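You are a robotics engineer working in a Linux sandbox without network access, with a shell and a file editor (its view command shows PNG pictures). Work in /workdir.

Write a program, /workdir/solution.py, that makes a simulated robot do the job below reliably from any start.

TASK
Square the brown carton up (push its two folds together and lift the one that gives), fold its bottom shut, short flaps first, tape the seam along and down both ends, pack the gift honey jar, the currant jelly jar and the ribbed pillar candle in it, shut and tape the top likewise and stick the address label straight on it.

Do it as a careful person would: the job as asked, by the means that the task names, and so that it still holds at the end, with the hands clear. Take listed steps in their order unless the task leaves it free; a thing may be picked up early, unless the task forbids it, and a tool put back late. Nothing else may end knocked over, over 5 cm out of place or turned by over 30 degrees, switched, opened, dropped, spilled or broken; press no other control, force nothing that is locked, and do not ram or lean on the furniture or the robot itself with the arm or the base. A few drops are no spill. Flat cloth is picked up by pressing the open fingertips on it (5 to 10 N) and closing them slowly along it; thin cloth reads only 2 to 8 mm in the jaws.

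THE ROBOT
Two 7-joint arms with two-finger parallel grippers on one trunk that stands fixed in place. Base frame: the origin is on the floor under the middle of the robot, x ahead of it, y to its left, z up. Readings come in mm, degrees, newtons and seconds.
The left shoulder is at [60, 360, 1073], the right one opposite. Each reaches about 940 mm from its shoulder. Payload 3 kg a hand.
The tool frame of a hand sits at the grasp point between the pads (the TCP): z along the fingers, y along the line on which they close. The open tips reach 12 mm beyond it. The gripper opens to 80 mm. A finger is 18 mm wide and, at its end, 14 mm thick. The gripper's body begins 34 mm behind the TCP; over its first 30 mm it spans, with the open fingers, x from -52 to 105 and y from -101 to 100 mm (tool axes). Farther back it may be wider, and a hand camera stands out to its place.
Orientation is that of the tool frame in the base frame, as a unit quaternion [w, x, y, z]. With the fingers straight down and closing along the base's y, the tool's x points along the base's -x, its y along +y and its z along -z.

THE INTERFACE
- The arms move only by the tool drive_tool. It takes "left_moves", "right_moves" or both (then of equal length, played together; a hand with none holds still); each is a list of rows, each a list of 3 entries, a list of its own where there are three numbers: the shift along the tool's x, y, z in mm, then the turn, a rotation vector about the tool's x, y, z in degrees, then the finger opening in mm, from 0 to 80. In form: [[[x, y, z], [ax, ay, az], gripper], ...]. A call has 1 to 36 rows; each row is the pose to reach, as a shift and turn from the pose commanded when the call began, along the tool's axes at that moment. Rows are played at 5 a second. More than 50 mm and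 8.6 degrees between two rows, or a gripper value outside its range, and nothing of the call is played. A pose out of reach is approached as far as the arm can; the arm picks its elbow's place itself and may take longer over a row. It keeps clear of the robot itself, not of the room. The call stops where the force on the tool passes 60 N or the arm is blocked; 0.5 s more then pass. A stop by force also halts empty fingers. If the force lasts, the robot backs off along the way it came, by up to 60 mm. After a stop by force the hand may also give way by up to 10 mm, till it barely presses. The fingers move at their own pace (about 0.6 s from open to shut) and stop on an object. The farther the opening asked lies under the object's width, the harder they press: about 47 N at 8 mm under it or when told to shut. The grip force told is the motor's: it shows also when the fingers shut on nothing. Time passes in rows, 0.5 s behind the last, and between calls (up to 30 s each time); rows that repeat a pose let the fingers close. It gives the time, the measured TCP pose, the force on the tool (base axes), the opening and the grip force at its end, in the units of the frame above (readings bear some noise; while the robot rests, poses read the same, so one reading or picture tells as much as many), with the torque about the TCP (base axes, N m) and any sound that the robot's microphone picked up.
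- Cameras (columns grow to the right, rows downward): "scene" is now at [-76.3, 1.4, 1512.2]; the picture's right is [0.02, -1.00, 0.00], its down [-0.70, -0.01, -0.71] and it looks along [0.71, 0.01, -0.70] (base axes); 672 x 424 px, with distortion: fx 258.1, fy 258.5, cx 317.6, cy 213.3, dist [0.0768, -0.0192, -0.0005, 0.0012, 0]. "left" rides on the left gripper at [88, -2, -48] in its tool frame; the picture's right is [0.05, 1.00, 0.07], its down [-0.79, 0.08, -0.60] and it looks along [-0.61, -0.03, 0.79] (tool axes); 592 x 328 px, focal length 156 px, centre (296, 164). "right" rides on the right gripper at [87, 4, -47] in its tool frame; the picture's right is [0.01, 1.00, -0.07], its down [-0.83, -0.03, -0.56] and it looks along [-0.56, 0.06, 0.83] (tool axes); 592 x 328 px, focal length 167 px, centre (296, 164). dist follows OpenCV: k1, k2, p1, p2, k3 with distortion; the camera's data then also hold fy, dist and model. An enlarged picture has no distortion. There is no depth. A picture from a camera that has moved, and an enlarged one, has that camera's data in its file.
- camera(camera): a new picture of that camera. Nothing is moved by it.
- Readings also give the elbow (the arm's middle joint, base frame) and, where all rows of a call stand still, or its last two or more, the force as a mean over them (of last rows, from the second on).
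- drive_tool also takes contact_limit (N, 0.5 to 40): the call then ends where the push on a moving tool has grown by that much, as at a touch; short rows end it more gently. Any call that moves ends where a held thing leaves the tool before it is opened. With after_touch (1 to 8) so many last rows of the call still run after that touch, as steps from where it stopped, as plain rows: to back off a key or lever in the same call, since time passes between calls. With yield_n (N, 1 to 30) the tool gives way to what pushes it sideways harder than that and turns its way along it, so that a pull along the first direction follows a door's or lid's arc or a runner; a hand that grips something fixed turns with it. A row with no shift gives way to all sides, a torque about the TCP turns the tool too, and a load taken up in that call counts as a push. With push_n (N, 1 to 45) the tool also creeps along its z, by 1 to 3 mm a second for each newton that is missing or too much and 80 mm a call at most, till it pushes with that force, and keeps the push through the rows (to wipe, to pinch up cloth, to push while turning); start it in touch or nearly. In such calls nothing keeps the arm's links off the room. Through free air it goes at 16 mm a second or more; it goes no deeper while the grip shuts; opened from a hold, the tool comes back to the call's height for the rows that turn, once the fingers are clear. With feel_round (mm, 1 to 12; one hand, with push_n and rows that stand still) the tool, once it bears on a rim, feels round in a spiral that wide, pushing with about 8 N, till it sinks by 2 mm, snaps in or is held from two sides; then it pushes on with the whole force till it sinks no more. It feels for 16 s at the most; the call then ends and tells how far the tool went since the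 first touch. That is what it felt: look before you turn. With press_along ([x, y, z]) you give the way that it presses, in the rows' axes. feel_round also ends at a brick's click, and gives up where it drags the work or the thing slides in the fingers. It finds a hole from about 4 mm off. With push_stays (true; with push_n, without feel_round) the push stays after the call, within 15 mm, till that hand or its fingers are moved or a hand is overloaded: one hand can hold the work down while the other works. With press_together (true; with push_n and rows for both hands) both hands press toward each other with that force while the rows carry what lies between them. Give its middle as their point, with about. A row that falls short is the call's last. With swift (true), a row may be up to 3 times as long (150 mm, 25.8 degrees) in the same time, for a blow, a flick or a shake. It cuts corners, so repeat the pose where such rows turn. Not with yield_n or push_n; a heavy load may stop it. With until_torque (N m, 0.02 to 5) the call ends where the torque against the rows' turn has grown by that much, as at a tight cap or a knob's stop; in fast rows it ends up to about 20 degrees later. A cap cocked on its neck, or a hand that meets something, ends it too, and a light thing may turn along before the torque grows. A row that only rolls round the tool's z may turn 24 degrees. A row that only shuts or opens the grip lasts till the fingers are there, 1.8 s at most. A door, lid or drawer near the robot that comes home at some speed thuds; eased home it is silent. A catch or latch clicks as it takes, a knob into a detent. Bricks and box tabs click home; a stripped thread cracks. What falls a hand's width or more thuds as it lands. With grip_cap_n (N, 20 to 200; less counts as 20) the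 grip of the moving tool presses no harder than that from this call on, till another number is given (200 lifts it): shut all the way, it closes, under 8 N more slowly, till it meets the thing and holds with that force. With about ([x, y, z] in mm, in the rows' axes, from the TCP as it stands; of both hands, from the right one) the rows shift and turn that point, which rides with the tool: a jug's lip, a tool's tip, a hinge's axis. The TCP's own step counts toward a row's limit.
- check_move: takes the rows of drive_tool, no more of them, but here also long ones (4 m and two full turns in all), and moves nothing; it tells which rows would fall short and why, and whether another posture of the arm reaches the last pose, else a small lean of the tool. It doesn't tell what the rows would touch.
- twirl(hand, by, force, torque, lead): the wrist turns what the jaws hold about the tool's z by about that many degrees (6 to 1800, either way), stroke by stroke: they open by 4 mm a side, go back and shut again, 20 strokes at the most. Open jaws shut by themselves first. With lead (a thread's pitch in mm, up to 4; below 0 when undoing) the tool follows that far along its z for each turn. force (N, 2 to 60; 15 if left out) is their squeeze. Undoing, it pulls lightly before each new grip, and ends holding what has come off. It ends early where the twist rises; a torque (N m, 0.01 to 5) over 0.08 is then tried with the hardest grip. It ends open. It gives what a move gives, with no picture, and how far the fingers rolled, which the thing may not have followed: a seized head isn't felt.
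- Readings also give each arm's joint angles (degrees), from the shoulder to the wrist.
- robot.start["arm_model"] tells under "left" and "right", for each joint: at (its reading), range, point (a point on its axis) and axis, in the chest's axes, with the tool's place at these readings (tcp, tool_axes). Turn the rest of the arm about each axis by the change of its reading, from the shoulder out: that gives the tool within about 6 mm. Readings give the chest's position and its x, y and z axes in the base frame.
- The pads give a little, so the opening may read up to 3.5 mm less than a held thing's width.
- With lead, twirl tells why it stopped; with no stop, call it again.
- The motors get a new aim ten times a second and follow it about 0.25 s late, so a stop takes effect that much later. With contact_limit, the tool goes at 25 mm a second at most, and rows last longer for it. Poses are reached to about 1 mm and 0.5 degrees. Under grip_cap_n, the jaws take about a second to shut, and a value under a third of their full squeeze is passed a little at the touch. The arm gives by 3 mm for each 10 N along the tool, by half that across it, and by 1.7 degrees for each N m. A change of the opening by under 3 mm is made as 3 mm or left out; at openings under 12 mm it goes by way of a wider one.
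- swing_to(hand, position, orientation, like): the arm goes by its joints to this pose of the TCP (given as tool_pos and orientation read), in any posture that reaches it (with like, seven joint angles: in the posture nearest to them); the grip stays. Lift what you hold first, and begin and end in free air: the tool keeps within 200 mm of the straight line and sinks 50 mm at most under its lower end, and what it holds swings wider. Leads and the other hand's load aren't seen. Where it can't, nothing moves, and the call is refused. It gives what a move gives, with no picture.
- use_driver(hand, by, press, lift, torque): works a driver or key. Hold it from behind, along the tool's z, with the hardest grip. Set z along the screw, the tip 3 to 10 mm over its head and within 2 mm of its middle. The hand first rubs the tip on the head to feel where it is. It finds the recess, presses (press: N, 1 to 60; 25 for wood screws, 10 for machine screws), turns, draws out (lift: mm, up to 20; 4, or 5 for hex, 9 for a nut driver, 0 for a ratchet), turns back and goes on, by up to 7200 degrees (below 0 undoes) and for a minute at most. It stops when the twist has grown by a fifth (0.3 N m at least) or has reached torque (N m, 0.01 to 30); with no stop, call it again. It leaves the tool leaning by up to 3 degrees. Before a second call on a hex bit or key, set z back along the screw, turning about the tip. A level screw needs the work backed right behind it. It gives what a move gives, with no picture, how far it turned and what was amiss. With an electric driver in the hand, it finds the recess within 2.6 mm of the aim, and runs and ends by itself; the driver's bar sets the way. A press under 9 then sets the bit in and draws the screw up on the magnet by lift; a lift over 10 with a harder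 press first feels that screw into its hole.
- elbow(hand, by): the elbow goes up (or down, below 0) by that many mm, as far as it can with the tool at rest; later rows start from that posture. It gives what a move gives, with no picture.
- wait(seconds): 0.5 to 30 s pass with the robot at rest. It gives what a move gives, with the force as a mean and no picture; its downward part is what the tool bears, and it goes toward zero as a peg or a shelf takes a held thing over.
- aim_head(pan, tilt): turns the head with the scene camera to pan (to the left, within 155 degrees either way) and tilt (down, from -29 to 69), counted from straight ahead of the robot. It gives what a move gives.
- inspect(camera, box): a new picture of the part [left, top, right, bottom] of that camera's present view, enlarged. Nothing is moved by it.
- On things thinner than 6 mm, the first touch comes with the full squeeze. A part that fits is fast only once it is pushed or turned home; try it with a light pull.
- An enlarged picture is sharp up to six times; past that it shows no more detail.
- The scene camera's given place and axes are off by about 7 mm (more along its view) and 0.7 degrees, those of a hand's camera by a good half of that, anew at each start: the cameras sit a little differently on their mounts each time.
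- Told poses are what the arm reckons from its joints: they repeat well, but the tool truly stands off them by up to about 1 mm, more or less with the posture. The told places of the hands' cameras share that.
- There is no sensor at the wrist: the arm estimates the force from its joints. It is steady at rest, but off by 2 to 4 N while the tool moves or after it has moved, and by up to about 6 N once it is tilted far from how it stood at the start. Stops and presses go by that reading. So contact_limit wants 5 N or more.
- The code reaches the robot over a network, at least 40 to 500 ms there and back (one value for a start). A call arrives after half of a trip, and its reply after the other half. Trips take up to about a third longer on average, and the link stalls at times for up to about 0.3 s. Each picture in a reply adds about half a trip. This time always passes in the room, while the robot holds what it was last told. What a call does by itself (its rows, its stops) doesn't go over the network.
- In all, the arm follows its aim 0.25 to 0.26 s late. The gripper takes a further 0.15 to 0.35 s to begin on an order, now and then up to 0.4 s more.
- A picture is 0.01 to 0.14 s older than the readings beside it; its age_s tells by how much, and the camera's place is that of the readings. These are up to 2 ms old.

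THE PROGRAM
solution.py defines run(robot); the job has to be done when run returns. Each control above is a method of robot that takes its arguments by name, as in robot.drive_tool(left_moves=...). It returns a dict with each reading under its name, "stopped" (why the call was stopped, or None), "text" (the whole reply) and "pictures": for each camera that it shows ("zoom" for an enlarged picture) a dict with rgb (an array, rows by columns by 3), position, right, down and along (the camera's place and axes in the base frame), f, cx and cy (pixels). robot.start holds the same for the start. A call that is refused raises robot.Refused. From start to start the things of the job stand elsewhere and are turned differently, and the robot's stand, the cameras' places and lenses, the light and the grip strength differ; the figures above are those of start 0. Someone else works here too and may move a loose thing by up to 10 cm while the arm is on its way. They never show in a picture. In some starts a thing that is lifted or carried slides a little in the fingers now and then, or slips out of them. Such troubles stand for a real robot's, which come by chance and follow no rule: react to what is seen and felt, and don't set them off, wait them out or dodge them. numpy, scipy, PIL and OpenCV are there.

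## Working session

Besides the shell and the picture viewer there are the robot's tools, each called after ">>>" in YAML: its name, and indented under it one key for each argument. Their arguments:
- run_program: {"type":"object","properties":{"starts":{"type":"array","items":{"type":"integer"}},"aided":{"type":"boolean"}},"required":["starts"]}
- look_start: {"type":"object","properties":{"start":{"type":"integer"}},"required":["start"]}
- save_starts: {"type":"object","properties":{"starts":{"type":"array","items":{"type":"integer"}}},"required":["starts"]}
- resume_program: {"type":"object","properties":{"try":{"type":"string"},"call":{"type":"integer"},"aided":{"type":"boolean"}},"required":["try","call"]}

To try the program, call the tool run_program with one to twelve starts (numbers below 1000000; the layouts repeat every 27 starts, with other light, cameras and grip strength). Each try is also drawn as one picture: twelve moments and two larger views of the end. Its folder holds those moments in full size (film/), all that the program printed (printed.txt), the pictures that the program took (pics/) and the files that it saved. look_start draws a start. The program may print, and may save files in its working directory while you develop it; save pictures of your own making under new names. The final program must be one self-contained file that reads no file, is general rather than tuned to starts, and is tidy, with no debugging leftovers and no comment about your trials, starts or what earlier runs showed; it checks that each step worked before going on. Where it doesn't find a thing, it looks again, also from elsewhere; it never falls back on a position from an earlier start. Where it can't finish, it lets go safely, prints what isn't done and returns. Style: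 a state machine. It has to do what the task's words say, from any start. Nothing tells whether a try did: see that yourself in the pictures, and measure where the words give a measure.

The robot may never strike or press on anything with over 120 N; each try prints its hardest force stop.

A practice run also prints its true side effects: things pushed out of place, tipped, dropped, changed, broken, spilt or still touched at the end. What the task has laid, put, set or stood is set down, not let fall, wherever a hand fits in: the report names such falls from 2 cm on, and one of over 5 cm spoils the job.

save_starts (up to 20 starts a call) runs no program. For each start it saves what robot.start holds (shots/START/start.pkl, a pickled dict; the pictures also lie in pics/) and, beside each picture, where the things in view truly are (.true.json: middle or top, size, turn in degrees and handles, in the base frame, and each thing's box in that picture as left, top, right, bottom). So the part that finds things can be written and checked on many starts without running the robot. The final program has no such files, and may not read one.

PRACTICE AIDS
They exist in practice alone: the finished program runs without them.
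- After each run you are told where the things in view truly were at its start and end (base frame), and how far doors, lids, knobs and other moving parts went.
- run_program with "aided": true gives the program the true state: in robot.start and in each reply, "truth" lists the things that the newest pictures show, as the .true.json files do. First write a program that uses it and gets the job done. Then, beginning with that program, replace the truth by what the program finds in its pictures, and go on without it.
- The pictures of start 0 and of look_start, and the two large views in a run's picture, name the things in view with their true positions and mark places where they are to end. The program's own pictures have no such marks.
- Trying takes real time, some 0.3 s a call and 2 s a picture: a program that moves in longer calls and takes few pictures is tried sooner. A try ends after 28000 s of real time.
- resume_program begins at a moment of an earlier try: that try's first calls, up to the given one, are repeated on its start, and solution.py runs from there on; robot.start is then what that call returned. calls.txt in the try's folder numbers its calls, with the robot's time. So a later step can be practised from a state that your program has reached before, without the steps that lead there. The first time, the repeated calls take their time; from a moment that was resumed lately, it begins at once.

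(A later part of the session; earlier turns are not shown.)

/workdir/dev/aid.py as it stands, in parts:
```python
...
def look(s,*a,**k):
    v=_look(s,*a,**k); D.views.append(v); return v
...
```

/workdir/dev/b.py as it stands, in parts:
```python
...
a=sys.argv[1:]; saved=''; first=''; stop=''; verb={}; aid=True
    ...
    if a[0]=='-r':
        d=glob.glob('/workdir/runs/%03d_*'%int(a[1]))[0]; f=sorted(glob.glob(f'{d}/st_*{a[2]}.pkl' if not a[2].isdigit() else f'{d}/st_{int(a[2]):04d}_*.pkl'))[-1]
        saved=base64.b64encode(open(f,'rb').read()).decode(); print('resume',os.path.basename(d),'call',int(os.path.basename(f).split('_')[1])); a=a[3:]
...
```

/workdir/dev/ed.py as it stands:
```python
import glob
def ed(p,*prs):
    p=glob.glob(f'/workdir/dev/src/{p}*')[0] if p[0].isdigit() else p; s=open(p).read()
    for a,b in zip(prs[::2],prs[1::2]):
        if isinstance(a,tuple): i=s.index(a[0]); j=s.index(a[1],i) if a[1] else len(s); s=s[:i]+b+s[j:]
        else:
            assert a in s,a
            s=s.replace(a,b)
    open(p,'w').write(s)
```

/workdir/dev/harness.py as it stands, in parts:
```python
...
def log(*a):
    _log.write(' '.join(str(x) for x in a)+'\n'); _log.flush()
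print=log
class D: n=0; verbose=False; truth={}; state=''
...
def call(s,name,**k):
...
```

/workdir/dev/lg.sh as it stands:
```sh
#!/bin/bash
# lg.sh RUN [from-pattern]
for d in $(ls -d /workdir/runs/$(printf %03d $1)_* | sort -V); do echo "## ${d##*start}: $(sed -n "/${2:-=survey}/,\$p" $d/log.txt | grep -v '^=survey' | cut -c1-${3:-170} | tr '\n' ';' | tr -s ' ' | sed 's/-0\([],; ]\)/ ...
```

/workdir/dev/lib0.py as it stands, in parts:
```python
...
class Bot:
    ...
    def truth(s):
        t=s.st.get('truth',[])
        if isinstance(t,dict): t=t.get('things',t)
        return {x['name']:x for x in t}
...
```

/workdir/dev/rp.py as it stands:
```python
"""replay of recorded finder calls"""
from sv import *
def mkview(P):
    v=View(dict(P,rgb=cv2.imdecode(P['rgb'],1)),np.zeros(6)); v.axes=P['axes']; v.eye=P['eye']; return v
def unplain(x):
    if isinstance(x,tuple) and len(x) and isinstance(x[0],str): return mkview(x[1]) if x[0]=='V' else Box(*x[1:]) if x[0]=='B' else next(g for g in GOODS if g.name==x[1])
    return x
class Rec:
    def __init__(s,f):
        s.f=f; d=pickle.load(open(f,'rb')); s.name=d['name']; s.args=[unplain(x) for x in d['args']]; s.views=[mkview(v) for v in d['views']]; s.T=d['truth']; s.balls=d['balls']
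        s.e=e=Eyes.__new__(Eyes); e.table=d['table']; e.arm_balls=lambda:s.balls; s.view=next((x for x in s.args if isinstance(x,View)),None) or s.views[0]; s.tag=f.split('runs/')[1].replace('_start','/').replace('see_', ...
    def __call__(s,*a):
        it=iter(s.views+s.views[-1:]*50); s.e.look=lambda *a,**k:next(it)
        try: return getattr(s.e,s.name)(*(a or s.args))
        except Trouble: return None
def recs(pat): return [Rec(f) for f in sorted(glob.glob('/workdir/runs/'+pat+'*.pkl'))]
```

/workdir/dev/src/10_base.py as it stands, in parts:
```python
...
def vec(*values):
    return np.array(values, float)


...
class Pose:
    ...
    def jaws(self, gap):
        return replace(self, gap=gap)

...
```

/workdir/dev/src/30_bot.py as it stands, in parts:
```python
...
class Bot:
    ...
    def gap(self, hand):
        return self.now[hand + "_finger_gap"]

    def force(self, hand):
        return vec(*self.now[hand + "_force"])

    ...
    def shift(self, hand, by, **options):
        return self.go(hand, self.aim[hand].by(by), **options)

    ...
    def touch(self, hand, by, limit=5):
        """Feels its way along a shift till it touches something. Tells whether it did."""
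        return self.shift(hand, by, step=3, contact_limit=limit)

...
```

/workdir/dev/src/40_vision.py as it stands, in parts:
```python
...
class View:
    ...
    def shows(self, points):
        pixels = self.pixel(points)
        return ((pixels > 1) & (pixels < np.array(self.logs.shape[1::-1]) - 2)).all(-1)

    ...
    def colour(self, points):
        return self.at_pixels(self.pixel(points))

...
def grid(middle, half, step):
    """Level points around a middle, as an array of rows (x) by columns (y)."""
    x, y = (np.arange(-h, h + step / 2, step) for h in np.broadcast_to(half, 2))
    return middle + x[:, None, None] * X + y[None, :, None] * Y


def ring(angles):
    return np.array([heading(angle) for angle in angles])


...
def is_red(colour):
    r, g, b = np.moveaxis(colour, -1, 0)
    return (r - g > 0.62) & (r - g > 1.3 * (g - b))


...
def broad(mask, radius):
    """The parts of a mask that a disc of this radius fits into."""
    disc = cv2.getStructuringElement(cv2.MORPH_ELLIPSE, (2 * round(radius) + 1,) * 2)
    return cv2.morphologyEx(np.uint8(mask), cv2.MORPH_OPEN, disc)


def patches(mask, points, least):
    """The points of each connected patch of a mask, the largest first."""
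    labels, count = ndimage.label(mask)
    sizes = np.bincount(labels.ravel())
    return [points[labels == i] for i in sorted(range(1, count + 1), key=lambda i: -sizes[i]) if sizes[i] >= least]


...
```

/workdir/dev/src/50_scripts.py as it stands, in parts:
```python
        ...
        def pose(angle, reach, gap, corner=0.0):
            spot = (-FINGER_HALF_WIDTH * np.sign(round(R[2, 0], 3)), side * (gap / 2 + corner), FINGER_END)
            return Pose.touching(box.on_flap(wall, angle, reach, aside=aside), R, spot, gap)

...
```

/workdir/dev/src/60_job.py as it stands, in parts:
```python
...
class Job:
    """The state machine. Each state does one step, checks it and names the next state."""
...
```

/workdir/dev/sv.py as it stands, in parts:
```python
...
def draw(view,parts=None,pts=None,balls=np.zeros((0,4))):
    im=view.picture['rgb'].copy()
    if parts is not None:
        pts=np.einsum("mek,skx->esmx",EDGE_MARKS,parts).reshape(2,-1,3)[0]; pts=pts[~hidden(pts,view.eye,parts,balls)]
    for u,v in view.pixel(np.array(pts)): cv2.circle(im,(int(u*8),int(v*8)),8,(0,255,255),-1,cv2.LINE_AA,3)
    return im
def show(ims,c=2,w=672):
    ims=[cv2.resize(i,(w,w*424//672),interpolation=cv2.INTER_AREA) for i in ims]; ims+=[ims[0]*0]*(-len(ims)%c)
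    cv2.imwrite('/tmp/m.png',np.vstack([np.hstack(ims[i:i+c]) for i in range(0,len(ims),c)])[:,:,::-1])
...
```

>>> run_program:
  starts: [0,3,6,8,13]
  aided: true

```text
start 0: the program ran to its end; ended at 654 s after 303 calls; force stops 0; side effects: none; picture: runs/070_start0/film.png
truly, at the start (base frame, mm): brown carton middle [772.0, -215.0, 745.0], turned -96.0 degrees; gift honey jar middle [678.0, 147.0, 778.0], turned 37.0 degrees; brown carton inside top [730.0, -211.0, 826.0], turned -96.0 degrees; currant jelly jar middle [652.0, -59.0, 778.0], turned 50.0 degrees; ribbed pillar candle middle [758.0, 200.0, 773.0], turned -77.0 degrees; address label middle [835.0, 16.0, 818.0], turned -85.0 degrees; brown carton back bottom flap middle [666.0, -365.0, 754.0], turned to 0.0 degrees (shut 90.0, open 0.0); parcel string ball middle [819.0, 265.0, 773.0], turned -55.0 degrees; brown carton right bottom flap middle [667.0, -395.0, 747.0], turned to -0.0 degrees (shut 90.0, open 0.0); brown carton front bottom flap middle [683.0, -206.0, 745.0], turned to 0.0 degrees (shut 90.0, open 0.0); brown carton left bottom flap middle [691.0, -176.0, 751.0], turned to 0.0 degrees (shut 90.0, open 0.0); brown carton back wall middle [755.0, -374.0, 754.0], turned to 178.0 degrees (shut 90.0, open 0.0)
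truly, at the end (base frame, mm): brown carton middle [718.0, -77.0, 793.0], turned -27.0 degrees; gift honey jar middle [678.0, 147.0, 778.0], turned 37.0 degrees; brown carton inside top [681.0, -150.0, 751.0], turned -27.0 degrees; currant jelly jar middle [591.0, 211.0, 778.0], turned 47.0 degrees; ribbed pillar candle middle [697.0, -110.0, 776.0], turned -77.0 degrees; address label middle [835.0, 16.0, 818.0], turned -85.0 degrees
truly, parts that move: brown carton back bottom flap turns from 90 (shut) to 0 (open) degrees: 0 at the start, -2.9 to 90.3 on the way, 90.1 at the end; brown carton right bottom flap turns from 90 (shut) to 0 (open) degrees: -0 at the start, -0 to 113 on the way, 89.8 at the end; brown carton front bottom flap turns from 90 (shut) to 0 (open) degrees: 0 at the start, -133.8 to 90.3 on the way, 90.1 at the end; brown carton left bottom flap turns from 90 (shut) to 0 (open) degrees: 0 at the start, -0.7 to 114.1 on the way, 89.8 at the end; brown carton back wall turns from 90 (shut) to 0 (open) degrees: 178 at the start, 45 to 178 on the way, 90.5 at the end; brown carton back top flap turns from 90 (shut) to 0 (open) degrees: 0 at the start, -131.1 to 3.6 on the way, -67.7 at the end; brown carton left wall turns from 90 (shut) to 0 (open) degrees: 2 at the start, 2 to 135 on the way, 89.5 at the end; brown carton front top flap turns from 90 (shut) to 0 (open) degrees: 0 at the start, -98.5 to 5.6 on the way, -50 at the end

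start 3: the program ran to its end; ended at 1264 s after 991 calls; force stops 0; side effects: none; picture: runs/070_start3/film.png
truly, at the start (base frame, mm): brown carton middle [680.0, -236.0, 741.0], turned -79.0 degrees; gift honey jar middle [690.0, -37.0, 774.0], turned 170.0 degrees; brown carton inside top [639.0, -245.0, 823.0], turned -79.0 degrees; currant jelly jar middle [639.0, 101.0, 774.0], turned -45.0 degrees; ribbed pillar candle middle [598.0, 13.0, 769.0], turned 45.0 degrees; address label middle [861.0, -31.0, 815.0], turned -98.0 degrees; brown carton left bottom flap middle [591.0, -224.0, 748.0], turned to 0.0 degrees (shut 90.0, open 0.0); brown carton front bottom flap middle [593.0, -254.0, 741.0], turned to 0.0 degrees (shut 90.0, open 0.0); brown carton back bottom flap middle [625.0, -411.0, 751.0], turned to 0.0 degrees (shut 90.0, open 0.0); brown carton left wall middle [674.0, -207.0, 748.0], turned to 2.0 degrees (shut 90.0, open 0.0); brown carton back wall middle [712.0, -393.0, 751.0], turned to 178.0 degrees (shut 90.0, open 0.0)
truly, at the end (base frame, mm): brown carton middle [628.0, -224.0, 868.0], turned -29.0 degrees; gift honey jar middle [588.0, 268.0, 775.0], turned 170.0 degrees; brown carton inside top [667.0, -152.0, 911.0], turned -29.0 degrees; currant jelly jar middle [639.0, 101.0, 774.0], turned -45.0 degrees; ribbed pillar candle middle [586.0, 173.0, 769.0], turned 41.0 degrees; address label middle [861.0, -31.0, 815.0], turned -98.0 degrees
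truly, parts that move: brown carton left bottom flap turns from 90 (shut) to 0 (open) degrees: 0 at the start, 0 to 114.7 on the way, 87.3 at the end; brown carton front bottom flap turns from 90 (shut) to 0 (open) degrees: 0 at the start, -133.4 to 90.3 on the way, 35.9 at the end; brown carton back bottom flap turns from 90 (shut) to 0 (open) degrees: 0 at the start, -2.7 to 90.6 on the way, 52.5 at the end; brown carton left wall turns from 90 (shut) to 0 (open) degrees: 2 at the start, 2 to 135 on the way, 88.7 at the end; brown carton back wall turns from 90 (shut) to 0 (open) degrees: 178 at the start, 45 to 178 on the way, 91.3 at the end; brown carton back top flap turns from 90 (shut) to 0 (open) degrees: 0 at the start, -0.2 to 6.7 on the way, 2 at the end; brown carton front top flap turns from 90 (shut) to 0 (open) degrees: 0 at the start, -1.4 to 4.1 on the way, 1.2 at the end; brown carton left top flap turns from 90 (shut) to 0 (open) degrees: 0 at the start, 0 to 0 on the way, -0 at the end

start 6: the program ran to its end; ended at 182 s after 108 calls; force stops 0; side effects: parcel jelly broken; parcel jelly was dropped, not set down; picture: runs/070_start6/film.png
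truly, at the start (base frame, mm): brown carton middle [717.0, -391.0, 748.0], turned -71.0 degrees; gift honey jar middle [776.0, 47.0, 782.0], turned 165.0 degrees; brown carton inside top [677.0, -405.0, 830.0], turned -71.0 degrees; currant jelly jar middle [683.0, 3.0, 782.0], turned 177.0 degrees; ribbed pillar candle middle [695.0, -139.0, 777.0], turned 160.0 degrees; address label middle [871.0, -102.0, 822.0], turned -94.0 degrees; brown carton left bottom flap middle [626.0, -390.0, 755.0], turned to 0.0 degrees (shut 90.0, open 0.0); brown carton front bottom flap middle [633.0, -420.0, 748.0], turned to 0.0 degrees (shut 90.0, open 0.0); brown carton back bottom flap middle [685.0, -571.0, 758.0], turned to 0.0 degrees (shut 90.0, open 0.0); brown carton left wall middle [707.0, -363.0, 755.0], turned to 2.0 degrees (shut 90.0, open 0.0); label feeder middle [897.0, -104.0, 784.0], turned -94.0 degrees; brown carton back wall middle [769.0, -542.0, 758.0], turned to 178.0 degrees (shut 90.0, open 0.0); parcel string ball middle [876.0, 200.0, 777.0], turned -80.0 degrees; brown carton left top flap middle [787.0, -335.0, 755.0], turned to 0.0 degrees (shut 90.0, open 0.0); brown carton front top flap middle [801.0, -362.0, 748.0], turned to 0.0 degrees (shut 90.0, open 0.0); brown carton back top flap middle [853.0, -513.0, 758.0], turned to 0.0 degrees (shut 90.0, open 0.0)
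truly, at the end (base frame, mm): brown carton middle [717.0, -391.0, 748.0], turned -71.0 degrees; gift honey jar middle [776.0, 47.0, 782.0], turned 165.0 degrees; brown carton inside top [677.0, -405.0, 830.0], turned -71.0 degrees; currant jelly jar middle [-3319.0, -2756.0, -59971.0], turned 176.0 degrees; ribbed pillar candle middle [695.0, -139.0, 777.0], turned 160.0 degrees; address label middle [871.0, -102.0, 822.0], turned -94.0 degrees
truly, parts that move: brown carton left bottom flap turns from 90 (shut) to 0 (open) degrees: 0 at the start, 0 to 0 on the way, 0 at the end; brown carton front bottom flap turns from 90 (shut) to 0 (open) degrees: 0 at the start, 0 to 0 on the way, 0 at the end; brown carton back bottom flap turns from 90 (shut) to 0 (open) degrees: 0 at the start, 0 to 0 on the way, 0 at the end; brown carton left wall turns from 90 (shut) to 0 (open) degrees: 2 at the start, 2 to 2 on the way, 2 at the end; brown carton back wall turns from 90 (shut) to 0 (open) degrees: 178 at the start, 178 to 178 on the way, 178 at the end; brown carton left top flap turns from 90 (shut) to 0 (open) degrees: 0 at the start, 0 to 0 on the way, 0 at the end; brown carton front top flap turns from 90 (shut) to 0 (open) degrees: 0 at the start, 0 to 0 on the way, 0 at the end; brown carton back top flap turns from 90 (shut) to 0 (open) degrees: 0 at the start, 0 to 0 on the way, 0 at the end

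start 8: the program ran to its end; ended at 575 s after 256 calls; force stops 0; side effects: none; picture: runs/070_start8/film.png
truly, at the start (base frame, mm): gift honey jar middle [812.0, 178.0, 784.0], turned 29.0 degrees; brown carton inside top [691.0, -146.0, 832.0], turned -109.0 degrees; currant jelly jar middle [626.0, 36.0, 784.0], turned -145.0 degrees; ribbed pillar candle middle [718.0, 15.0, 779.0], turned 138.0 degrees; address label middle [864.0, 39.0, 824.0], turned -96.0 degrees; brown carton back bottom flap middle [594.0, -281.0, 760.0], turned to 0.0 degrees (shut 90.0, open 0.0); parcel string ball middle [877.0, 343.0, 779.0], turned -80.0 degrees; brown carton right bottom flap middle [587.0, -311.0, 753.0], turned to -0.0 degrees (shut 90.0, open 0.0); brown carton front bottom flap middle [646.0, -130.0, 750.0], turned to 0.0 degrees (shut 90.0, open 0.0); brown carton back wall middle [678.0, -310.0, 760.0], turned to 178.0 degrees (shut 90.0, open 0.0); brown carton left bottom flap middle [660.0, -103.0, 757.0], turned to 0.0 degrees (shut 90.0, open 0.0); label feeder middle [889.0, 37.0, 786.0], turned -96.0 degrees; brown carton left wall middle [740.0, -131.0, 757.0], turned to 2.0 degrees (shut 90.0, open 0.0)
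truly, at the end (base frame, mm): brown carton middle [636.0, -209.0, 878.0], turned -33.0 degrees; gift honey jar middle [812.0, 178.0, 784.0], turned 29.0 degrees; brown carton inside top [681.0, -141.0, 920.0], turned -33.0 degrees; currant jelly jar middle [642.0, 212.0, 784.0], turned -145.0 degrees; ribbed pillar candle middle [793.0, 271.0, 779.0], turned 141.0 degrees; address label middle [864.0, 39.0, 824.0], turned -96.0 degrees
truly, parts that move: brown carton back bottom flap turns from 90 (shut) to 0 (open) degrees: 0 at the start, -2.7 to 90.3 on the way, 51 at the end; brown carton right bottom flap turns from 90 (shut) to 0 (open) degrees: -0 at the start, -0 to 111.1 on the way, 87.3 at the end; brown carton front bottom flap turns from 90 (shut) to 0 (open) degrees: 0 at the start, -131.4 to 90.3 on the way, 38 at the end; brown carton back wall turns from 90 (shut) to 0 (open) degrees: 178 at the start, 45 to 178 on the way, 90.2 at the end; brown carton left bottom flap turns from 90 (shut) to 0 (open) degrees: 0 at the start, -0.9 to 112.9 on the way, 87.1 at the end; brown carton left wall turns from 90 (shut) to 0 (open) degrees: 2 at the start, 2 to 135 on the way, 89.8 at the end; brown carton back top flap turns from 90 (shut) to 0 (open) degrees: 0 at the start, -0.3 to 4.3 on the way, 1.4 at the end; brown carton front top flap turns from 90 (shut) to 0 (open) degrees: 0 at the start, -2.5 to 4 on the way, 1.3 at the end

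start 13: the program ran to its end; ended at 686 s after 285 calls; force stops 3, the hardest at 78 N; side effects: none; picture: runs/070_start13/film.png
truly, at the start (base frame, mm): gift honey jar middle [698.0, 105.0, 773.0], turned 61.0 degrees; brown carton inside top [683.0, -311.0, 821.0], turned -97.0 degrees; currant jelly jar middle [591.0, 45.0, 773.0], turned -144.0 degrees; ribbed pillar candle middle [569.0, -91.0, 768.0], turned -152.0 degrees; address label middle [782.0, -66.0, 813.0], turned -80.0 degrees; brown carton back bottom flap middle [616.0, -464.0, 749.0], turned to 0.0 degrees (shut 90.0, open 0.0); brown carton right bottom flap middle [616.0, -494.0, 742.0], turned to -0.0 degrees (shut 90.0, open 0.0); brown carton front bottom flap middle [636.0, -305.0, 740.0], turned to 0.0 degrees (shut 90.0, open 0.0); brown carton back wall middle [704.0, -475.0, 749.0], turned to 178.0 degrees (shut 90.0, open 0.0); brown carton left bottom flap middle [644.0, -276.0, 746.0], turned to 0.0 degrees (shut 90.0, open 0.0); brown carton left wall middle [728.0, -286.0, 746.0], turned to 2.0 degrees (shut 90.0, open 0.0); brown carton back top flap middle [793.0, -486.0, 749.0], turned to 0.0 degrees (shut 90.0, open 0.0)
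truly, at the end (base frame, mm): brown carton middle [615.0, -281.0, 867.0], turned -33.0 degrees; gift honey jar middle [698.0, 105.0, 773.0], turned 61.0 degrees; brown carton inside top [660.0, -211.0, 907.0], turned -33.0 degrees; currant jelly jar middle [627.0, 164.0, 773.0], turned -144.0 degrees; ribbed pillar candle middle [634.0, 260.0, 768.0], turned -150.0 degrees; address label middle [782.0, -66.0, 813.0], turned -80.0 degrees
truly, parts that move: brown carton back bottom flap turns from 90 (shut) to 0 (open) degrees: 0 at the start, 0 to 90.3 on the way, 90.3 at the end; brown carton right bottom flap turns from 90 (shut) to 0 (open) degrees: -0 at the start, -0 to 111 on the way, 90 at the end; brown carton front bottom flap turns from 90 (shut) to 0 (open) degrees: 0 at the start, -138.5 to 90.3 on the way, 90.2 at the end; brown carton back wall turns from 90 (shut) to 0 (open) degrees: 178 at the start, 45 to 178 on the way, 89 at the end; brown carton left bottom flap turns from 90 (shut) to 0 (open) degrees: 0 at the start, -0.6 to 113.4 on the way, 90 at the end; brown carton left wall turns from 90 (shut) to 0 (open) degrees: 2 at the start, 2 to 135 on the way, 91 at the end; brown carton back top flap turns from 90 (shut) to 0 (open) degrees: 0 at the start, -54.2 to 0.5 on the way, -21.4 at the end; brown carton front top flap turns from 90 (shut) to 0 (open) degrees: 0 at the start, 0 to 3.7 on the way, 1.3 at the end
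```

```bash
cd /workdir/dev; ./lg.sh 70
```

```text
## 0: =clear_way@24; lyin 772,-215,-96,88 e -4,-1,0,0,-86 .45;=nudge@43;=square@55; lyin 683,-227,-68,88 e 0,-1,0,0,-5 .48;=stand_up@73; ? 672,-138,-25,82 [0,0,0,0] .51;=spread@85; ? 675,-149,-19,79 [0,0,0,-72] .52;=fold_short@104;Trouble in fold_short: a hand met something in its way;=fold_short@119; ? 676,-150,-30,90 [58,57,0,-68] .55;=fold_long@144; ? 676,-153,-31,90 [90,90,92,93] .47;=fetch_gun@167; gun ? 797,-633,-17,90; gun ? 798,-632,-17,90;=tape@180; [214] cut:4 r 481,-36,1040 F-5,4,-7 g22 heard: snap; ? 676,-155,-31,90 [90,90,93,94] .43;=turn_over@224; ? 694,-190,-17,91 [11,0,0,-1] .57;=spread@244; ? 682,-150,-26,90 [-19,0,-55,-69] .52;=pack@269; good pil [697.0, -110.0, 776.0]0 FAIL;Trouble in pack: the pillar candle is not to be seen;=pack@286; good pil [697.0, -110.0, 776.0]0 FAIL; good pil [697.0, -110.0, 776.0]0 FAIL; good pil [697.0, -110.0, 776.0]0 FAIL;Trouble in pack: the pillar candle is not to be seen;=pack@294; good pil [697.0, -110.0, 776.0]0 FAIL; good pil [697.0, -110.0, 776.0]0 FAIL; good pil [697.0, -110.0, 776.0]0 FAIL;Trouble in pack: the pillar candle is not to be seen;== end @301 t=654; end ('718,-77,793', -27.0, 90) ('681,-150,751', -27.0);
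## 3: =clear_way@24; good pil e -4,-6;=clear_way@35; good pil e -4,-7;=clear_way@46; good pil e -4,-7;=clear_way@57; good pil e -4,-6;=clear_way@68; good pil e -4,-6;=clear_way@79; good pil e -4,-6;=clear_way@90; good pil e -4,-6;=clear_way@101; good pil e -4,-6;=clear_way@112; good pil e -4,-6;=clear_way@123; good pil e -4,-7;=clear_way@134; good pil e -3,-6;=clear_way@145; good pil e -4,-6;=clear_way@156; good pil e -4,-7;=clear_way@167; good pil e -3,-6;=clear_way@178; good pil e -4,-6;=clear_way@189; good pil e -4,-7;=clear_way@200; good pil e -4,-6;=clear_way@211; good pil e -4,-6;=clear_way@222; good pil e -4,-6;=clear_way@233; good pil e -4,-6;=clear_way@244; good pil e -4,-7;=clear_way@255; good pil e -4,-6;=clear_way@266; good pil e -4,-6;=clear_way@277; good pil e -4,-7;=clear_way@288; good pil e -4,-6;=clear_way@299; good pil e -4,-6;=clear_way@310; good pil e -4,-6;=clear_way@321; good pil e -4,-6;=clear_way@332; good pil e -4,-6;=clear_way@343; good pil e -4,-6;=clear_way@354; good pil e -4,-6;=clear_way@365; good pil e -4,-6;=clear_way@376; good pil e -4,-6;=clear_way@387; good pil e -4,-7;=clear_way@398; good pil e -4,-6;=clear_way@409; good pil e -4,-5;=clear_way@420; good pil e -4,-6;=clear_way@431; good pil e -4,-6;=clear_way@442; good pil e -4,-6;=clear_way@453; good pil e -4,-7;=clear_way@464; good pil e -4,-6;=clear_way@475; good pil e -4,-6;=clear_way@486; good pil e -4,-6;=clear_way@497; good pil e -4,-6;=clear_way@508; good pil e -4,-7;=clear_way@519; good pil e -4,-6;=clear_way@530; good pil e -4,-6;=clear_way@541; good pil e -4,-7;=clear_way@552; good pil e -4,-6;=clear_way@563; good pil e -4,-6;=clear_way@574; good pil e -4,-7;=clear_way@585; good pil e -4,-6;=clear_way@596; good pil e -4,-6;=clear_way@607; good pil e -4,-6;=clear_way@618; good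 pil e -4,-6;=clear_way@629; good pil e -4,-6;=clear_way@640; good pil e -4,-6;=clear_way@651; good pil e -4,-6;=clear_way@662; good pil e -4,-6;=clear_way@673; good pil e -4,-6;=clear_way@684; good pil e -4,-6;=clear_way@695; good pil e -4,-6;=clear_way@706; good pil e -4,-6;=clear_way@717; good pil e -4,-6;=clear_way@728; good pil e -4,-6;=clear_way@739; good pil e -4,-7;=clear_way@750; good pil e -4,-6;=clear_way@761; good pil e -4,-6;=clear_way@772; good pil e -4,-7;=clear_way@783; good pil e -4,-6;=clear_way@794; good pil e -4,-6;=clear_way@805; good pil e -4,-6;=clear_way@816; good pil e -4,-7;=clear_way@827; good pil e -4,-6;=clear_way@838; good pil e -4,-6;=clear_way@849; good pil e -4,-5;=clear_way@868; good hon e -4,-5;=square@888; lyin 679,-234,-63,88 e 0,-1,-1,0,-7 .57;=stand_up@906; ? 647,-141,-26,81 [-1,1,-1,0] .60;=spread@918; ? 656,-149,-17,78 [-1,1,0,-70] .60;=fold_short@937; ? 658,-150,-30,90 [60,57,-1,-67] .59;=fold_long@958; ? 666,-158,-26,88 [90,90,90,94] .46;=fetch_gun@980; gun ? 754,-691,-40,90; gun ? FAIL;Trouble in fetch_gun: the tape gun is not to be seen;=fold_long@986; plan 0/8 margin 0;Trouble in fold_long: the arms cannot reach the work;=fold_long@987; plan 0/8 margin 0;Trouble in fold_long: the arms cannot reach the work;=fold_long@988; plan 0/8 margin 0;Trouble in fold_long: the arms cannot reach the work;== end @989 t=1264; end ('628,-224,868', -29.0, 90) ('667,-152,911', -29.0);
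## 6: =clear_way@24; good jel e -2,-7;=clear_way@35; good jel e -2,-7;=clear_way@46; good jel e -2,-8;=clear_way@57; good jel e -2,-7; good jel [400.0, 441.0, 1269.0]1 FAIL; good jel [-3319.0, -2756.0, -59971.0]50 FAIL;=clear_way@76; good jel [-3319.0, -2756.0, -59971.0]50 FAIL; good jel [-3319.0, -2756.0, -59971.0]50 FAIL;Trouble in clear_way: the jelly jar is not to be seen; good jel [-3319.0, -2756.0, -59971.0]50 FAIL;=clear_way@88; good jel [-3319.0, -2756.0, -59971.0]50 FAIL; good jel [-3319.0, -2756.0, -59971.0]50 FAIL;Trouble in clear_way: the jelly jar is not to be seen; good jel [-3319.0, -2756.0, -59971.0]50 FAIL;=clear_way@99; good jel [-3319.0, -2756.0, -59971.0]50 FAIL; good jel [-3319.0, -2756.0, -59971.0]50 FAIL;Trouble in clear_way: the jelly jar is not to be seen;== end @106 t=181; end ('717,-391,748', -71.0, 0) ('677,-405,830', -71.0);
## 8: =clear_way@24;=clear_way@43; good pil [718.0, 15.0, 779.0]0 FAIL; good pil [718.0, 15.0, 779.0]0 FAIL;Trouble in clear_way: the pillar candle is not to be seen;=clear_way@55;=nudge@74;=square@86; lyin 656,-153,-65,88 e 0,1,0,1,-4 .52;=stand_up@104; ? 672,-145,-26,83 [-1,1,-1,0] .57;=spread@116; ? 679,-149,-19,82 [-1,1,0,-69] .59;=fold_short@135; ? 679,-147,-29,88 [59,57,-1,-67] .56;=fold_long@157; plan 0/8 margin 1; ? 682,-147,-28,89 [90,90,92,93] .51;=fetch_gun@179; gun ? 717,-589,-7,90; gun ? 717,-589,-5,90; gun ? FAIL;Trouble in fetch_gun: the tape gun is not to be seen;=fold_long@189; plan 0/8 margin 0; ? 681,-144,-30,90 [90,90,91,93] .48;=fetch_gun@211; gun ? 719,-589,-5,90; gun ? 717,-589,-5,90; gun ? FAIL;Trouble in fetch_gun: the tape gun is not to be seen;=fold_long@221; plan 0/8 margin 2; ? 680,-144,-32,90 [90,90,92,94] .49;=fetch_gun@244; gun ? 717,-589,-5,90; gun ? 717,-589,-5,90; gun ? FAIL;Trouble in fetch_gun: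 the tape gun is not to be seen;== end @254 t=574; end ('636,-209,878', -33.0, 90) ('681,-141,920', -33.0);
## 13:  lyin 725,-316,-97,88 e -4,-1,0,0,-86 .47;=clear_way@24;=clear_way@43;=nudge@63;=nudge@75;=square@87; lyin 654,-292,-61,88 e 0,-1,0,0,-5 .56;=stand_up@105; ? 633,-190,-30,85 [-1,0,-1,3] .54;=spread@117; ? 642,-193,-22,71 [-4,4,0,-76] .53;=fold_short@137;Trouble in fold_short: a hand met something in its way;=fold_short@152; ? 650,-202,-32,94 [61,57,-1,-72] .52;=fold_long@177; ? 651,-209,-32,93 [90,90,93,94] .52;=fetch_gun@200; gun ? 736,-684,27,90; gun ? 736,-684,27,90;=tape@213; [250] cut:4 r 465,-91,1027 F-9,6,-2 g22 heard: snap; ? 656,-212,-33,92 [90,90,92,93] .47;=turn_over@261; [265] turn_over:5 l 626,-42,995 F3,-1,-2 g50 r 576,-147,949 F3,-3,2 g24 STOP row 10 (right hand): the force on the tool passed its limit at 75 N (the r;Trouble in turn_over: stopped in row 10 (right hand): the force on the tool passed its limit at 75 N (the readings are from after the stop) (hand on the other arm); the c;=turn_over@269; [272] turn_over:5 l 625,-40,995 F4,-1,-4 g50 r 574,-144,950 F4,-1,2 g24 STOP row 10 (right hand): the force on the tool passed its limit at 78 N (the r;Trouble in turn_over: stopped in row 10 (right hand): the force on the tool passed its limit at 78 N (the readings are from after the stop) (hand on the other arm); the c;=turn_over@276; [279] turn_over:5 l 628,-42,994 F4,0,-4 g50 r 576,-145,947 F5,-2,1 g24 STOP row 10 (right hand): the force on the tool passed its limit at 76 N (the r;Trouble in turn_over: stopped in row 10 (right hand): the force on the tool passed its limit at 76 N (the readings are from after the stop) (hand on the other arm); the c;== end @283 t=685; end ('615,-281,867', -33.0, 91) ('660,-211,907', -33.0);
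```

```bash
cd /workdir/dev; sed -n '66,73p' ../runs/070_start6/calls.txt | cut -c1-150; sed -n '112,116p' ../runs/070_start0/calls.txt | cut -c1-150;  cat > t5.py <<'EOF'
from rp import *
ims=[]
for r in [recs('070_start3/see*gun')[-1],recs('070_start8/see*gun')[-1]]:
    v=r.view; pts=grid(vec(*r.args[1][:2],r.e.table+53),280,1); red=broad(is_red(v.colour(pts))&v.shows(pts),5); P=patches(red,pts,500)
    print([(np.round(q[0][:2]),round(q[2]),round(q[3])) for q in map(rectangle,P)]); ims.append(draw(v,pts=pts[::5,::5][red[::5,::5]>0]))
for r in recs('070_start0/see_028[0-5]*good_pil')[-1],recs('070_start8/see_00[45]*good_pil')[1]:
    ims.append(draw(r.view,pts=r.args[2]+Z*56+ring(range(0,360,20))*23.5)); c=r.view.colour(r.args[2]+Z*56+ring([0,120,240])*12); print(r.tag,np.exp(c)-10)
show(ims,4,400)
EOF
rm /tmp/m.png; python t5.py
```

```text
66 109.0 s drive_tool
67 111.1 s drive_tool
68 113.1 s drive_tool
69 114.7 s drive_tool
70 116.5 s drive_tool
71 118.4 s swing_to
72 118.5 s inspect
73 119.0 s inspect
112 218.6 s drive_tool
113 219.9 s drive_tool
114 225.6 s drive_tool
115 227.4 s drive_tool
116 229.3 s drive_tool
[(array([ 788., -710.]), 73, 71), (array([ 664., -636.]), 135, 22)]
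[(array([ 753., -584.]), 72, 72), (array([ 649., -600.]), 70, 18)]
070/0/0283_good_pil [[152.5 112.1  24.2]
 [180.6 134.4  24.1]
 [224.4 167.1  47. ]]
070/8/0048_good_pil [[134.9  96.4   5.2]
 [160.7 118.6   6.2]
 [185.1 134.9   9.3]]
```

View /tmp/m.png

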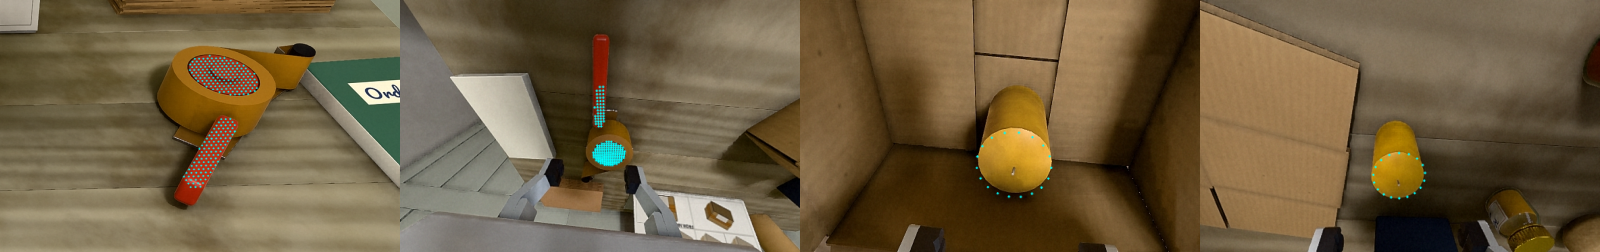

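```bash
cd /workdir/dev; python - <<'EOF'
from ed import ed
ed('b.py',"d=glob.glob('/workdir/runs/%03d_*'%int(a[1]))[0]","rn,_,sn=a[1].partition('/'); d=glob.glob('/workdir/runs/%03d_*%s'%(int(rn),sn and 'start'+sn))[0]")
EOF
cat > x.py <<'EOF'
def set_down(s,hand,depth):
    bot=s.bot; bot.touch(hand,-Z*depth); bot.call('camera',camera=hand); bot.jaws(hand,min(80,bot.gap(hand)+18)); log(bot.now[hand+'_grasp_force'],bot.now[hand+'_torque']); s.eyes.look(bot.pose(hand).p,40,hand)
    bot.shift(hand,Z*6,hold=3); s.eyes.look(bot.pose(hand).p,40,hand); log(D.truth['currant jelly jar']['centre']); s.eyes.look(bot.pose(hand).p,60)
    bot.jaws(hand,80); s.eyes.look(bot.pose(hand).p,40,hand); log(D.truth['currant jelly jar']['centre']); raise ValueError
Job.set_down=set_down
EOF
python b.py -r 70/6 57 -v clear_way
```

```text
resume 070_start6 call 57
```

>>> resume_program:
  try: "070_start6"
  call: 57
  aided: true

```text
start 6: the program ran to its end; ended at 111 s after 20 calls; force stops 0; side effects: none; picture: runs/071_start6/film.png
truly, at the start (base frame, mm): brown carton middle [717.0, -391.0, 748.0], turned -71.0 degrees; gift honey jar middle [776.0, 47.0, 782.0], turned 165.0 degrees; brown carton inside top [677.0, -405.0, 830.0], turned -71.0 degrees; currant jelly jar middle [683.0, 3.0, 782.0], turned 177.0 degrees; ribbed pillar candle middle [695.0, -139.0, 777.0], turned 160.0 degrees; address label middle [871.0, -102.0, 822.0], turned -94.0 degrees; brown carton left bottom flap middle [626.0, -390.0, 755.0], turned to 0.0 degrees (shut 90.0, open 0.0); brown carton front bottom flap middle [633.0, -420.0, 748.0], turned to 0.0 degrees (shut 90.0, open 0.0); brown carton back bottom flap middle [685.0, -571.0, 758.0], turned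 to 0.0 degrees (shut 90.0, open 0.0); brown carton left wall middle [707.0, -363.0, 755.0], turned to 2.0 degrees (shut 90.0, open 0.0); label feeder middle [897.0, -104.0, 784.0], turned -94.0 degrees; brown carton back wall middle [769.0, -542.0, 758.0], turned to 178.0 degrees (shut 90.0, open 0.0); parcel string ball middle [876.0, 200.0, 777.0], turned -80.0 degrees; brown carton left top flap middle [787.0, -335.0, 755.0], turned to 0.0 degrees (shut 90.0, open 0.0); brown carton front top flap middle [801.0, -362.0, 748.0], turned to 0.0 degrees (shut 90.0, open 0.0); brown carton back top flap middle [853.0, -513.0, 758.0], turned to 0.0 degrees (shut 90.0, open 0.0)
truly, at the end (base frame, mm): brown carton middle [717.0, -391.0, 748.0], turned -71.0 degrees; gift honey jar middle [776.0, 47.0, 782.0], turned 165.0 degrees; brown carton inside top [677.0, -405.0, 830.0], turned -71.0 degrees; currant jelly jar middle [653.0, 86.0, 782.0], turned 177.0 degrees; ribbed pillar candle middle [695.0, -139.0, 777.0], turned 160.0 degrees; address label middle [871.0, -102.0, 822.0], turned -94.0 degrees; parcel string ball middle [876.0, 200.0, 777.0], turned -80.0 degrees; label feeder middle [897.0, -104.0, 784.0], turned -94.0 degrees; brown carton left top flap middle [787.0, -335.0, 755.0], turned to 0.0 degrees (shut 90.0, open 0.0)
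truly, parts that move: brown carton left bottom flap turns from 90 (shut) to 0 (open) degrees: 0 at the start, 0 to 0 on the way, 0 at the end; brown carton front bottom flap turns from 90 (shut) to 0 (open) degrees: 0 at the start, 0 to 0 on the way, 0 at the end; brown carton back bottom flap turns from 90 (shut) to 0 (open) degrees: 0 at the start, 0 to 0 on the way, 0 at the end; brown carton left wall turns from 90 (shut) to 0 (open) degrees: 2 at the start, 2 to 2 on the way, 2 at the end; brown carton back wall turns from 90 (shut) to 0 (open) degrees: 178 at the start, 178 to 178 on the way, 178 at the end; brown carton left top flap turns from 90 (shut) to 0 (open) degrees: 0 at the start, 0 to 0 on the way, 0 at the end; brown carton front top flap turns from 90 (shut) to 0 (open) degrees: 0 at the start, 0 to 0 on the way, 0 at the end; brown carton back top flap turns from 90 (shut) to 0 (open) degrees: 0 at the start, 0 to 0 on the way, 0 at the end
```

```bash
cd /workdir/dev; ./lg.sh 71 = 100; cat mont.py | head -20
```

```text
## 6: =clear_way@57; plan 0/7 margin 22; [60] carry:5 l 682,2,872 F0,1,1 g80; good jel e -2,-7; [62] gently:2 l 682,2,811 F1,-1,1 g66; [63] carry:16 l 682,2,811 F1,0,1 g44; [64] carry:19 l 682,2,826 F0,0,-2 g44; [65] carry:20 l 652,86,912 F0,1,-1 g44; [66] carry:21 l 652,86,826 F1,0,-2 g44; [67] set_down:1 l 652,86,812 F1,1,-1 g44 TOUCH; [69] set_down:1 l 652,86,812 F1,0,1 g62;0.1 [-0.01, 0.06, -0.02]; [71] set_down:2 l 652,85,817 F1,1,0 g62;[653.0, 86.0, 782.0]; [74] set_down:3 l 652,85,817 F1,1,0 g80;[653.0, 86.0, 782.0];EXC ValueError() ['step:1490', 'clear_way:1646', 'move_aside:1599', 'carry:1585', 'set_down:2043'] [;[ 23. 38. 2. 103. -2. 39. 26.] [-15. -34. 0. 118. 0. 97. -15.]; end ('717,-391,748', -71.0, 0) ('677,-405,830',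 -71.0);
#!/usr/bin/env python3
"""mont.py [-c cols] [-w width] files/ids... -> /tmp/m.png (ids are picture numbers in the latest run)"""
import sys,glob,os
from PIL import Image,ImageDraw
a=sys.argv[1:]; cols=2; w=672; run=sorted(glob.glob('/workdir/runs/*'),key=lambda s:int(os.path.basename(s).split('_')[0]))[-1]; out='/tmp/m.png'
while a and a[0].startswith('-'):
    if a[0]=='-c': cols=int(a[1])
    if a[0]=='-w': w=int(a[1])
    if a[0]=='-o': out=a[1]
    if a[0]=='-r': run=glob.glob('/workdir/runs/%03d_*'%int(a[1]))[0]
    a=a[2:]
fs=[]
allp=sorted(glob.glob(run+'/pics/*.png'),key=lambda s:int(os.path.basename(s).split('_')[0]))
for x in a:
    if x=='all': fs+=[f for f in allp if not os.path.basename(f).startswith('000')]
    elif x.startswith('last'): fs+=allp[-int(x[4:]):]
    elif x.isdigit(): fs+=sorted(glob.glob(run+'/pics/%03d_*.png'%int(x)))
    elif os.path.exists(x): fs.append(x)
    else: fs+=sorted(glob.glob(run+'/'+x))
ims=[]
```

```bash
cd /workdir/dev; cat > x.py <<'EOF'
def probe(s):
    bot=s.bot; hand='left'; bot.now.update(bot.robot.start); bot.aim[hand]=bot.pose(hand)
    def see():
        s.eyes.look(bot.pose(hand).p,35,hand,20); log(D.truth['currant jelly jar']['centre'],bot.pose(hand).p,bot.gap(hand),bot.now[hand+'_grasp_force'],bot.force(hand))
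    see(); s.eyes.look(bot.pose(hand).p,50)
    bot.touch(hand,-Z*80); see(); bot.jaws(hand,80); see(); bot.shift(hand,Z*8,hold=3); see()
    return 'end'
Job.probe=probe
EOF
python b.py -r 70/6 57 -f probe
```

```text
resume 070_start6 call 57
```

>>> resume_program:
  try: "070_start6"
  call: 69
  aided: true

```text
start 6: the program ran to its end; ended at 125 s after 10 calls; force stops 0; side effects: none; picture: runs/072_start6/film.png
truly, at the start (base frame, mm): brown carton middle [717.0, -391.0, 748.0], turned -71.0 degrees; gift honey jar middle [776.0, 47.0, 782.0], turned 165.0 degrees; brown carton inside top [677.0, -405.0, 830.0], turned -71.0 degrees; currant jelly jar middle [683.0, 3.0, 782.0], turned 177.0 degrees; ribbed pillar candle middle [695.0, -139.0, 777.0], turned 160.0 degrees; address label middle [871.0, -102.0, 822.0], turned -94.0 degrees; brown carton left bottom flap middle [626.0, -390.0, 755.0], turned to 0.0 degrees (shut 90.0, open 0.0); brown carton front bottom flap middle [633.0, -420.0, 748.0], turned to 0.0 degrees (shut 90.0, open 0.0); brown carton back bottom flap middle [685.0, -571.0, 758.0], turned to 0.0 degrees (shut 90.0, open 0.0); brown carton left wall middle [707.0, -363.0, 755.0], turned to 2.0 degrees (shut 90.0, open 0.0); label feeder middle [897.0, -104.0, 784.0], turned -94.0 degrees; brown carton back wall middle [769.0, -542.0, 758.0], turned to 178.0 degrees (shut 90.0, open 0.0); parcel string ball middle [876.0, 200.0, 777.0], turned -80.0 degrees; brown carton left top flap middle [787.0, -335.0, 755.0], turned to 0.0 degrees (shut 90.0, open 0.0); brown carton front top flap middle [801.0, -362.0, 748.0], turned to 0.0 degrees (shut 90.0, open 0.0); brown carton back top flap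 middle [853.0, -513.0, 758.0], turned to 0.0 degrees (shut 90.0, open 0.0)
truly, at the end (base frame, mm): brown carton middle [717.0, -391.0, 748.0], turned -71.0 degrees; gift honey jar middle [776.0, 47.0, 782.0], turned 165.0 degrees; brown carton inside top [677.0, -405.0, 830.0], turned -71.0 degrees; currant jelly jar middle [647.0, 130.0, 782.0], turned 176.0 degrees; ribbed pillar candle middle [695.0, -139.0, 777.0], turned 160.0 degrees; address label middle [871.0, -102.0, 822.0], turned -94.0 degrees; parcel string ball middle [876.0, 200.0, 777.0], turned -80.0 degrees; label feeder middle [897.0, -104.0, 784.0], turned -94.0 degrees
truly, parts that move: brown carton left bottom flap turns from 90 (shut) to 0 (open) degrees: 0 at the start, 0 to 0 on the way, 0 at the end; brown carton front bottom flap turns from 90 (shut) to 0 (open) degrees: 0 at the start, 0 to 0 on the way, 0 at the end; brown carton back bottom flap turns from 90 (shut) to 0 (open) degrees: 0 at the start, 0 to 0 on the way, 0 at the end; brown carton left wall turns from 90 (shut) to 0 (open) degrees: 2 at the start, 2 to 2 on the way, 2 at the end; brown carton back wall turns from 90 (shut) to 0 (open) degrees: 178 at the start, 178 to 178 on the way, 178 at the end; brown carton left top flap turns from 90 (shut) to 0 (open) degrees: 0 at the start, 0 to 0 on the way, 0 at the end; brown carton front top flap turns from 90 (shut) to 0 (open) degrees: 0 at the start, 0 to 0 on the way, 0 at the end; brown carton back top flap turns from 90 (shut) to 0 (open) degrees: 0 at the start, 0 to 0 on the way, 0 at the end
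```

```bash
cd /workdir/dev; ./lg.sh 72 = 100; python mont.py -c 3 -w 480 1 2 4
```

```text
## 6: =probe@57;[646.0, 125.0, 842.0] [646. 134. 872.] 60.8 0.1 [ 1. 1. -1.];[647.0, 130.0, 782.0] [645. 134. 792.] 60.8 0.0 [-1. -1. 0.];[647.0, 130.0, 782.0] [645. 134. 792.] 80.0 0.1 [-1. -1. 0.];[647.0, 130.0, 782.0] [646. 134. 800.] 80.0 0.0 [-1. -0. -1.];== end @65 t=125; end ('717,-391,748', -71.0, 0) ('677,-405,830', -71.0);Traceback (most recent call last):
    fh = fp.fileno()
         ^^^^^^^^^
AttributeError: '_idat' object has no attribute 'fileno'

During handling of the above exception, another exception occurred:

Traceback (most recent call last):
  File "/workdir/dev/mont.py", line 29, in <module>
    M.save(out); print(run,M.size,[os.path.basename(f) for f in fs])
    ~~~~~~^^^^^
ValueError: cannot write empty image
```

View /tmp/m.png

```bash
cd /workdir/dev; python mont.py -c 3 -w 480 $(ls ../runs/072_start6/pics/*zoom*.png | sort | sed -n '1p;2p;4p')
```

```text
/workdir/runs/072_start6 (1440, 301) ['091_zoom.png', '093_zoom.png', '098_zoom.png']
```

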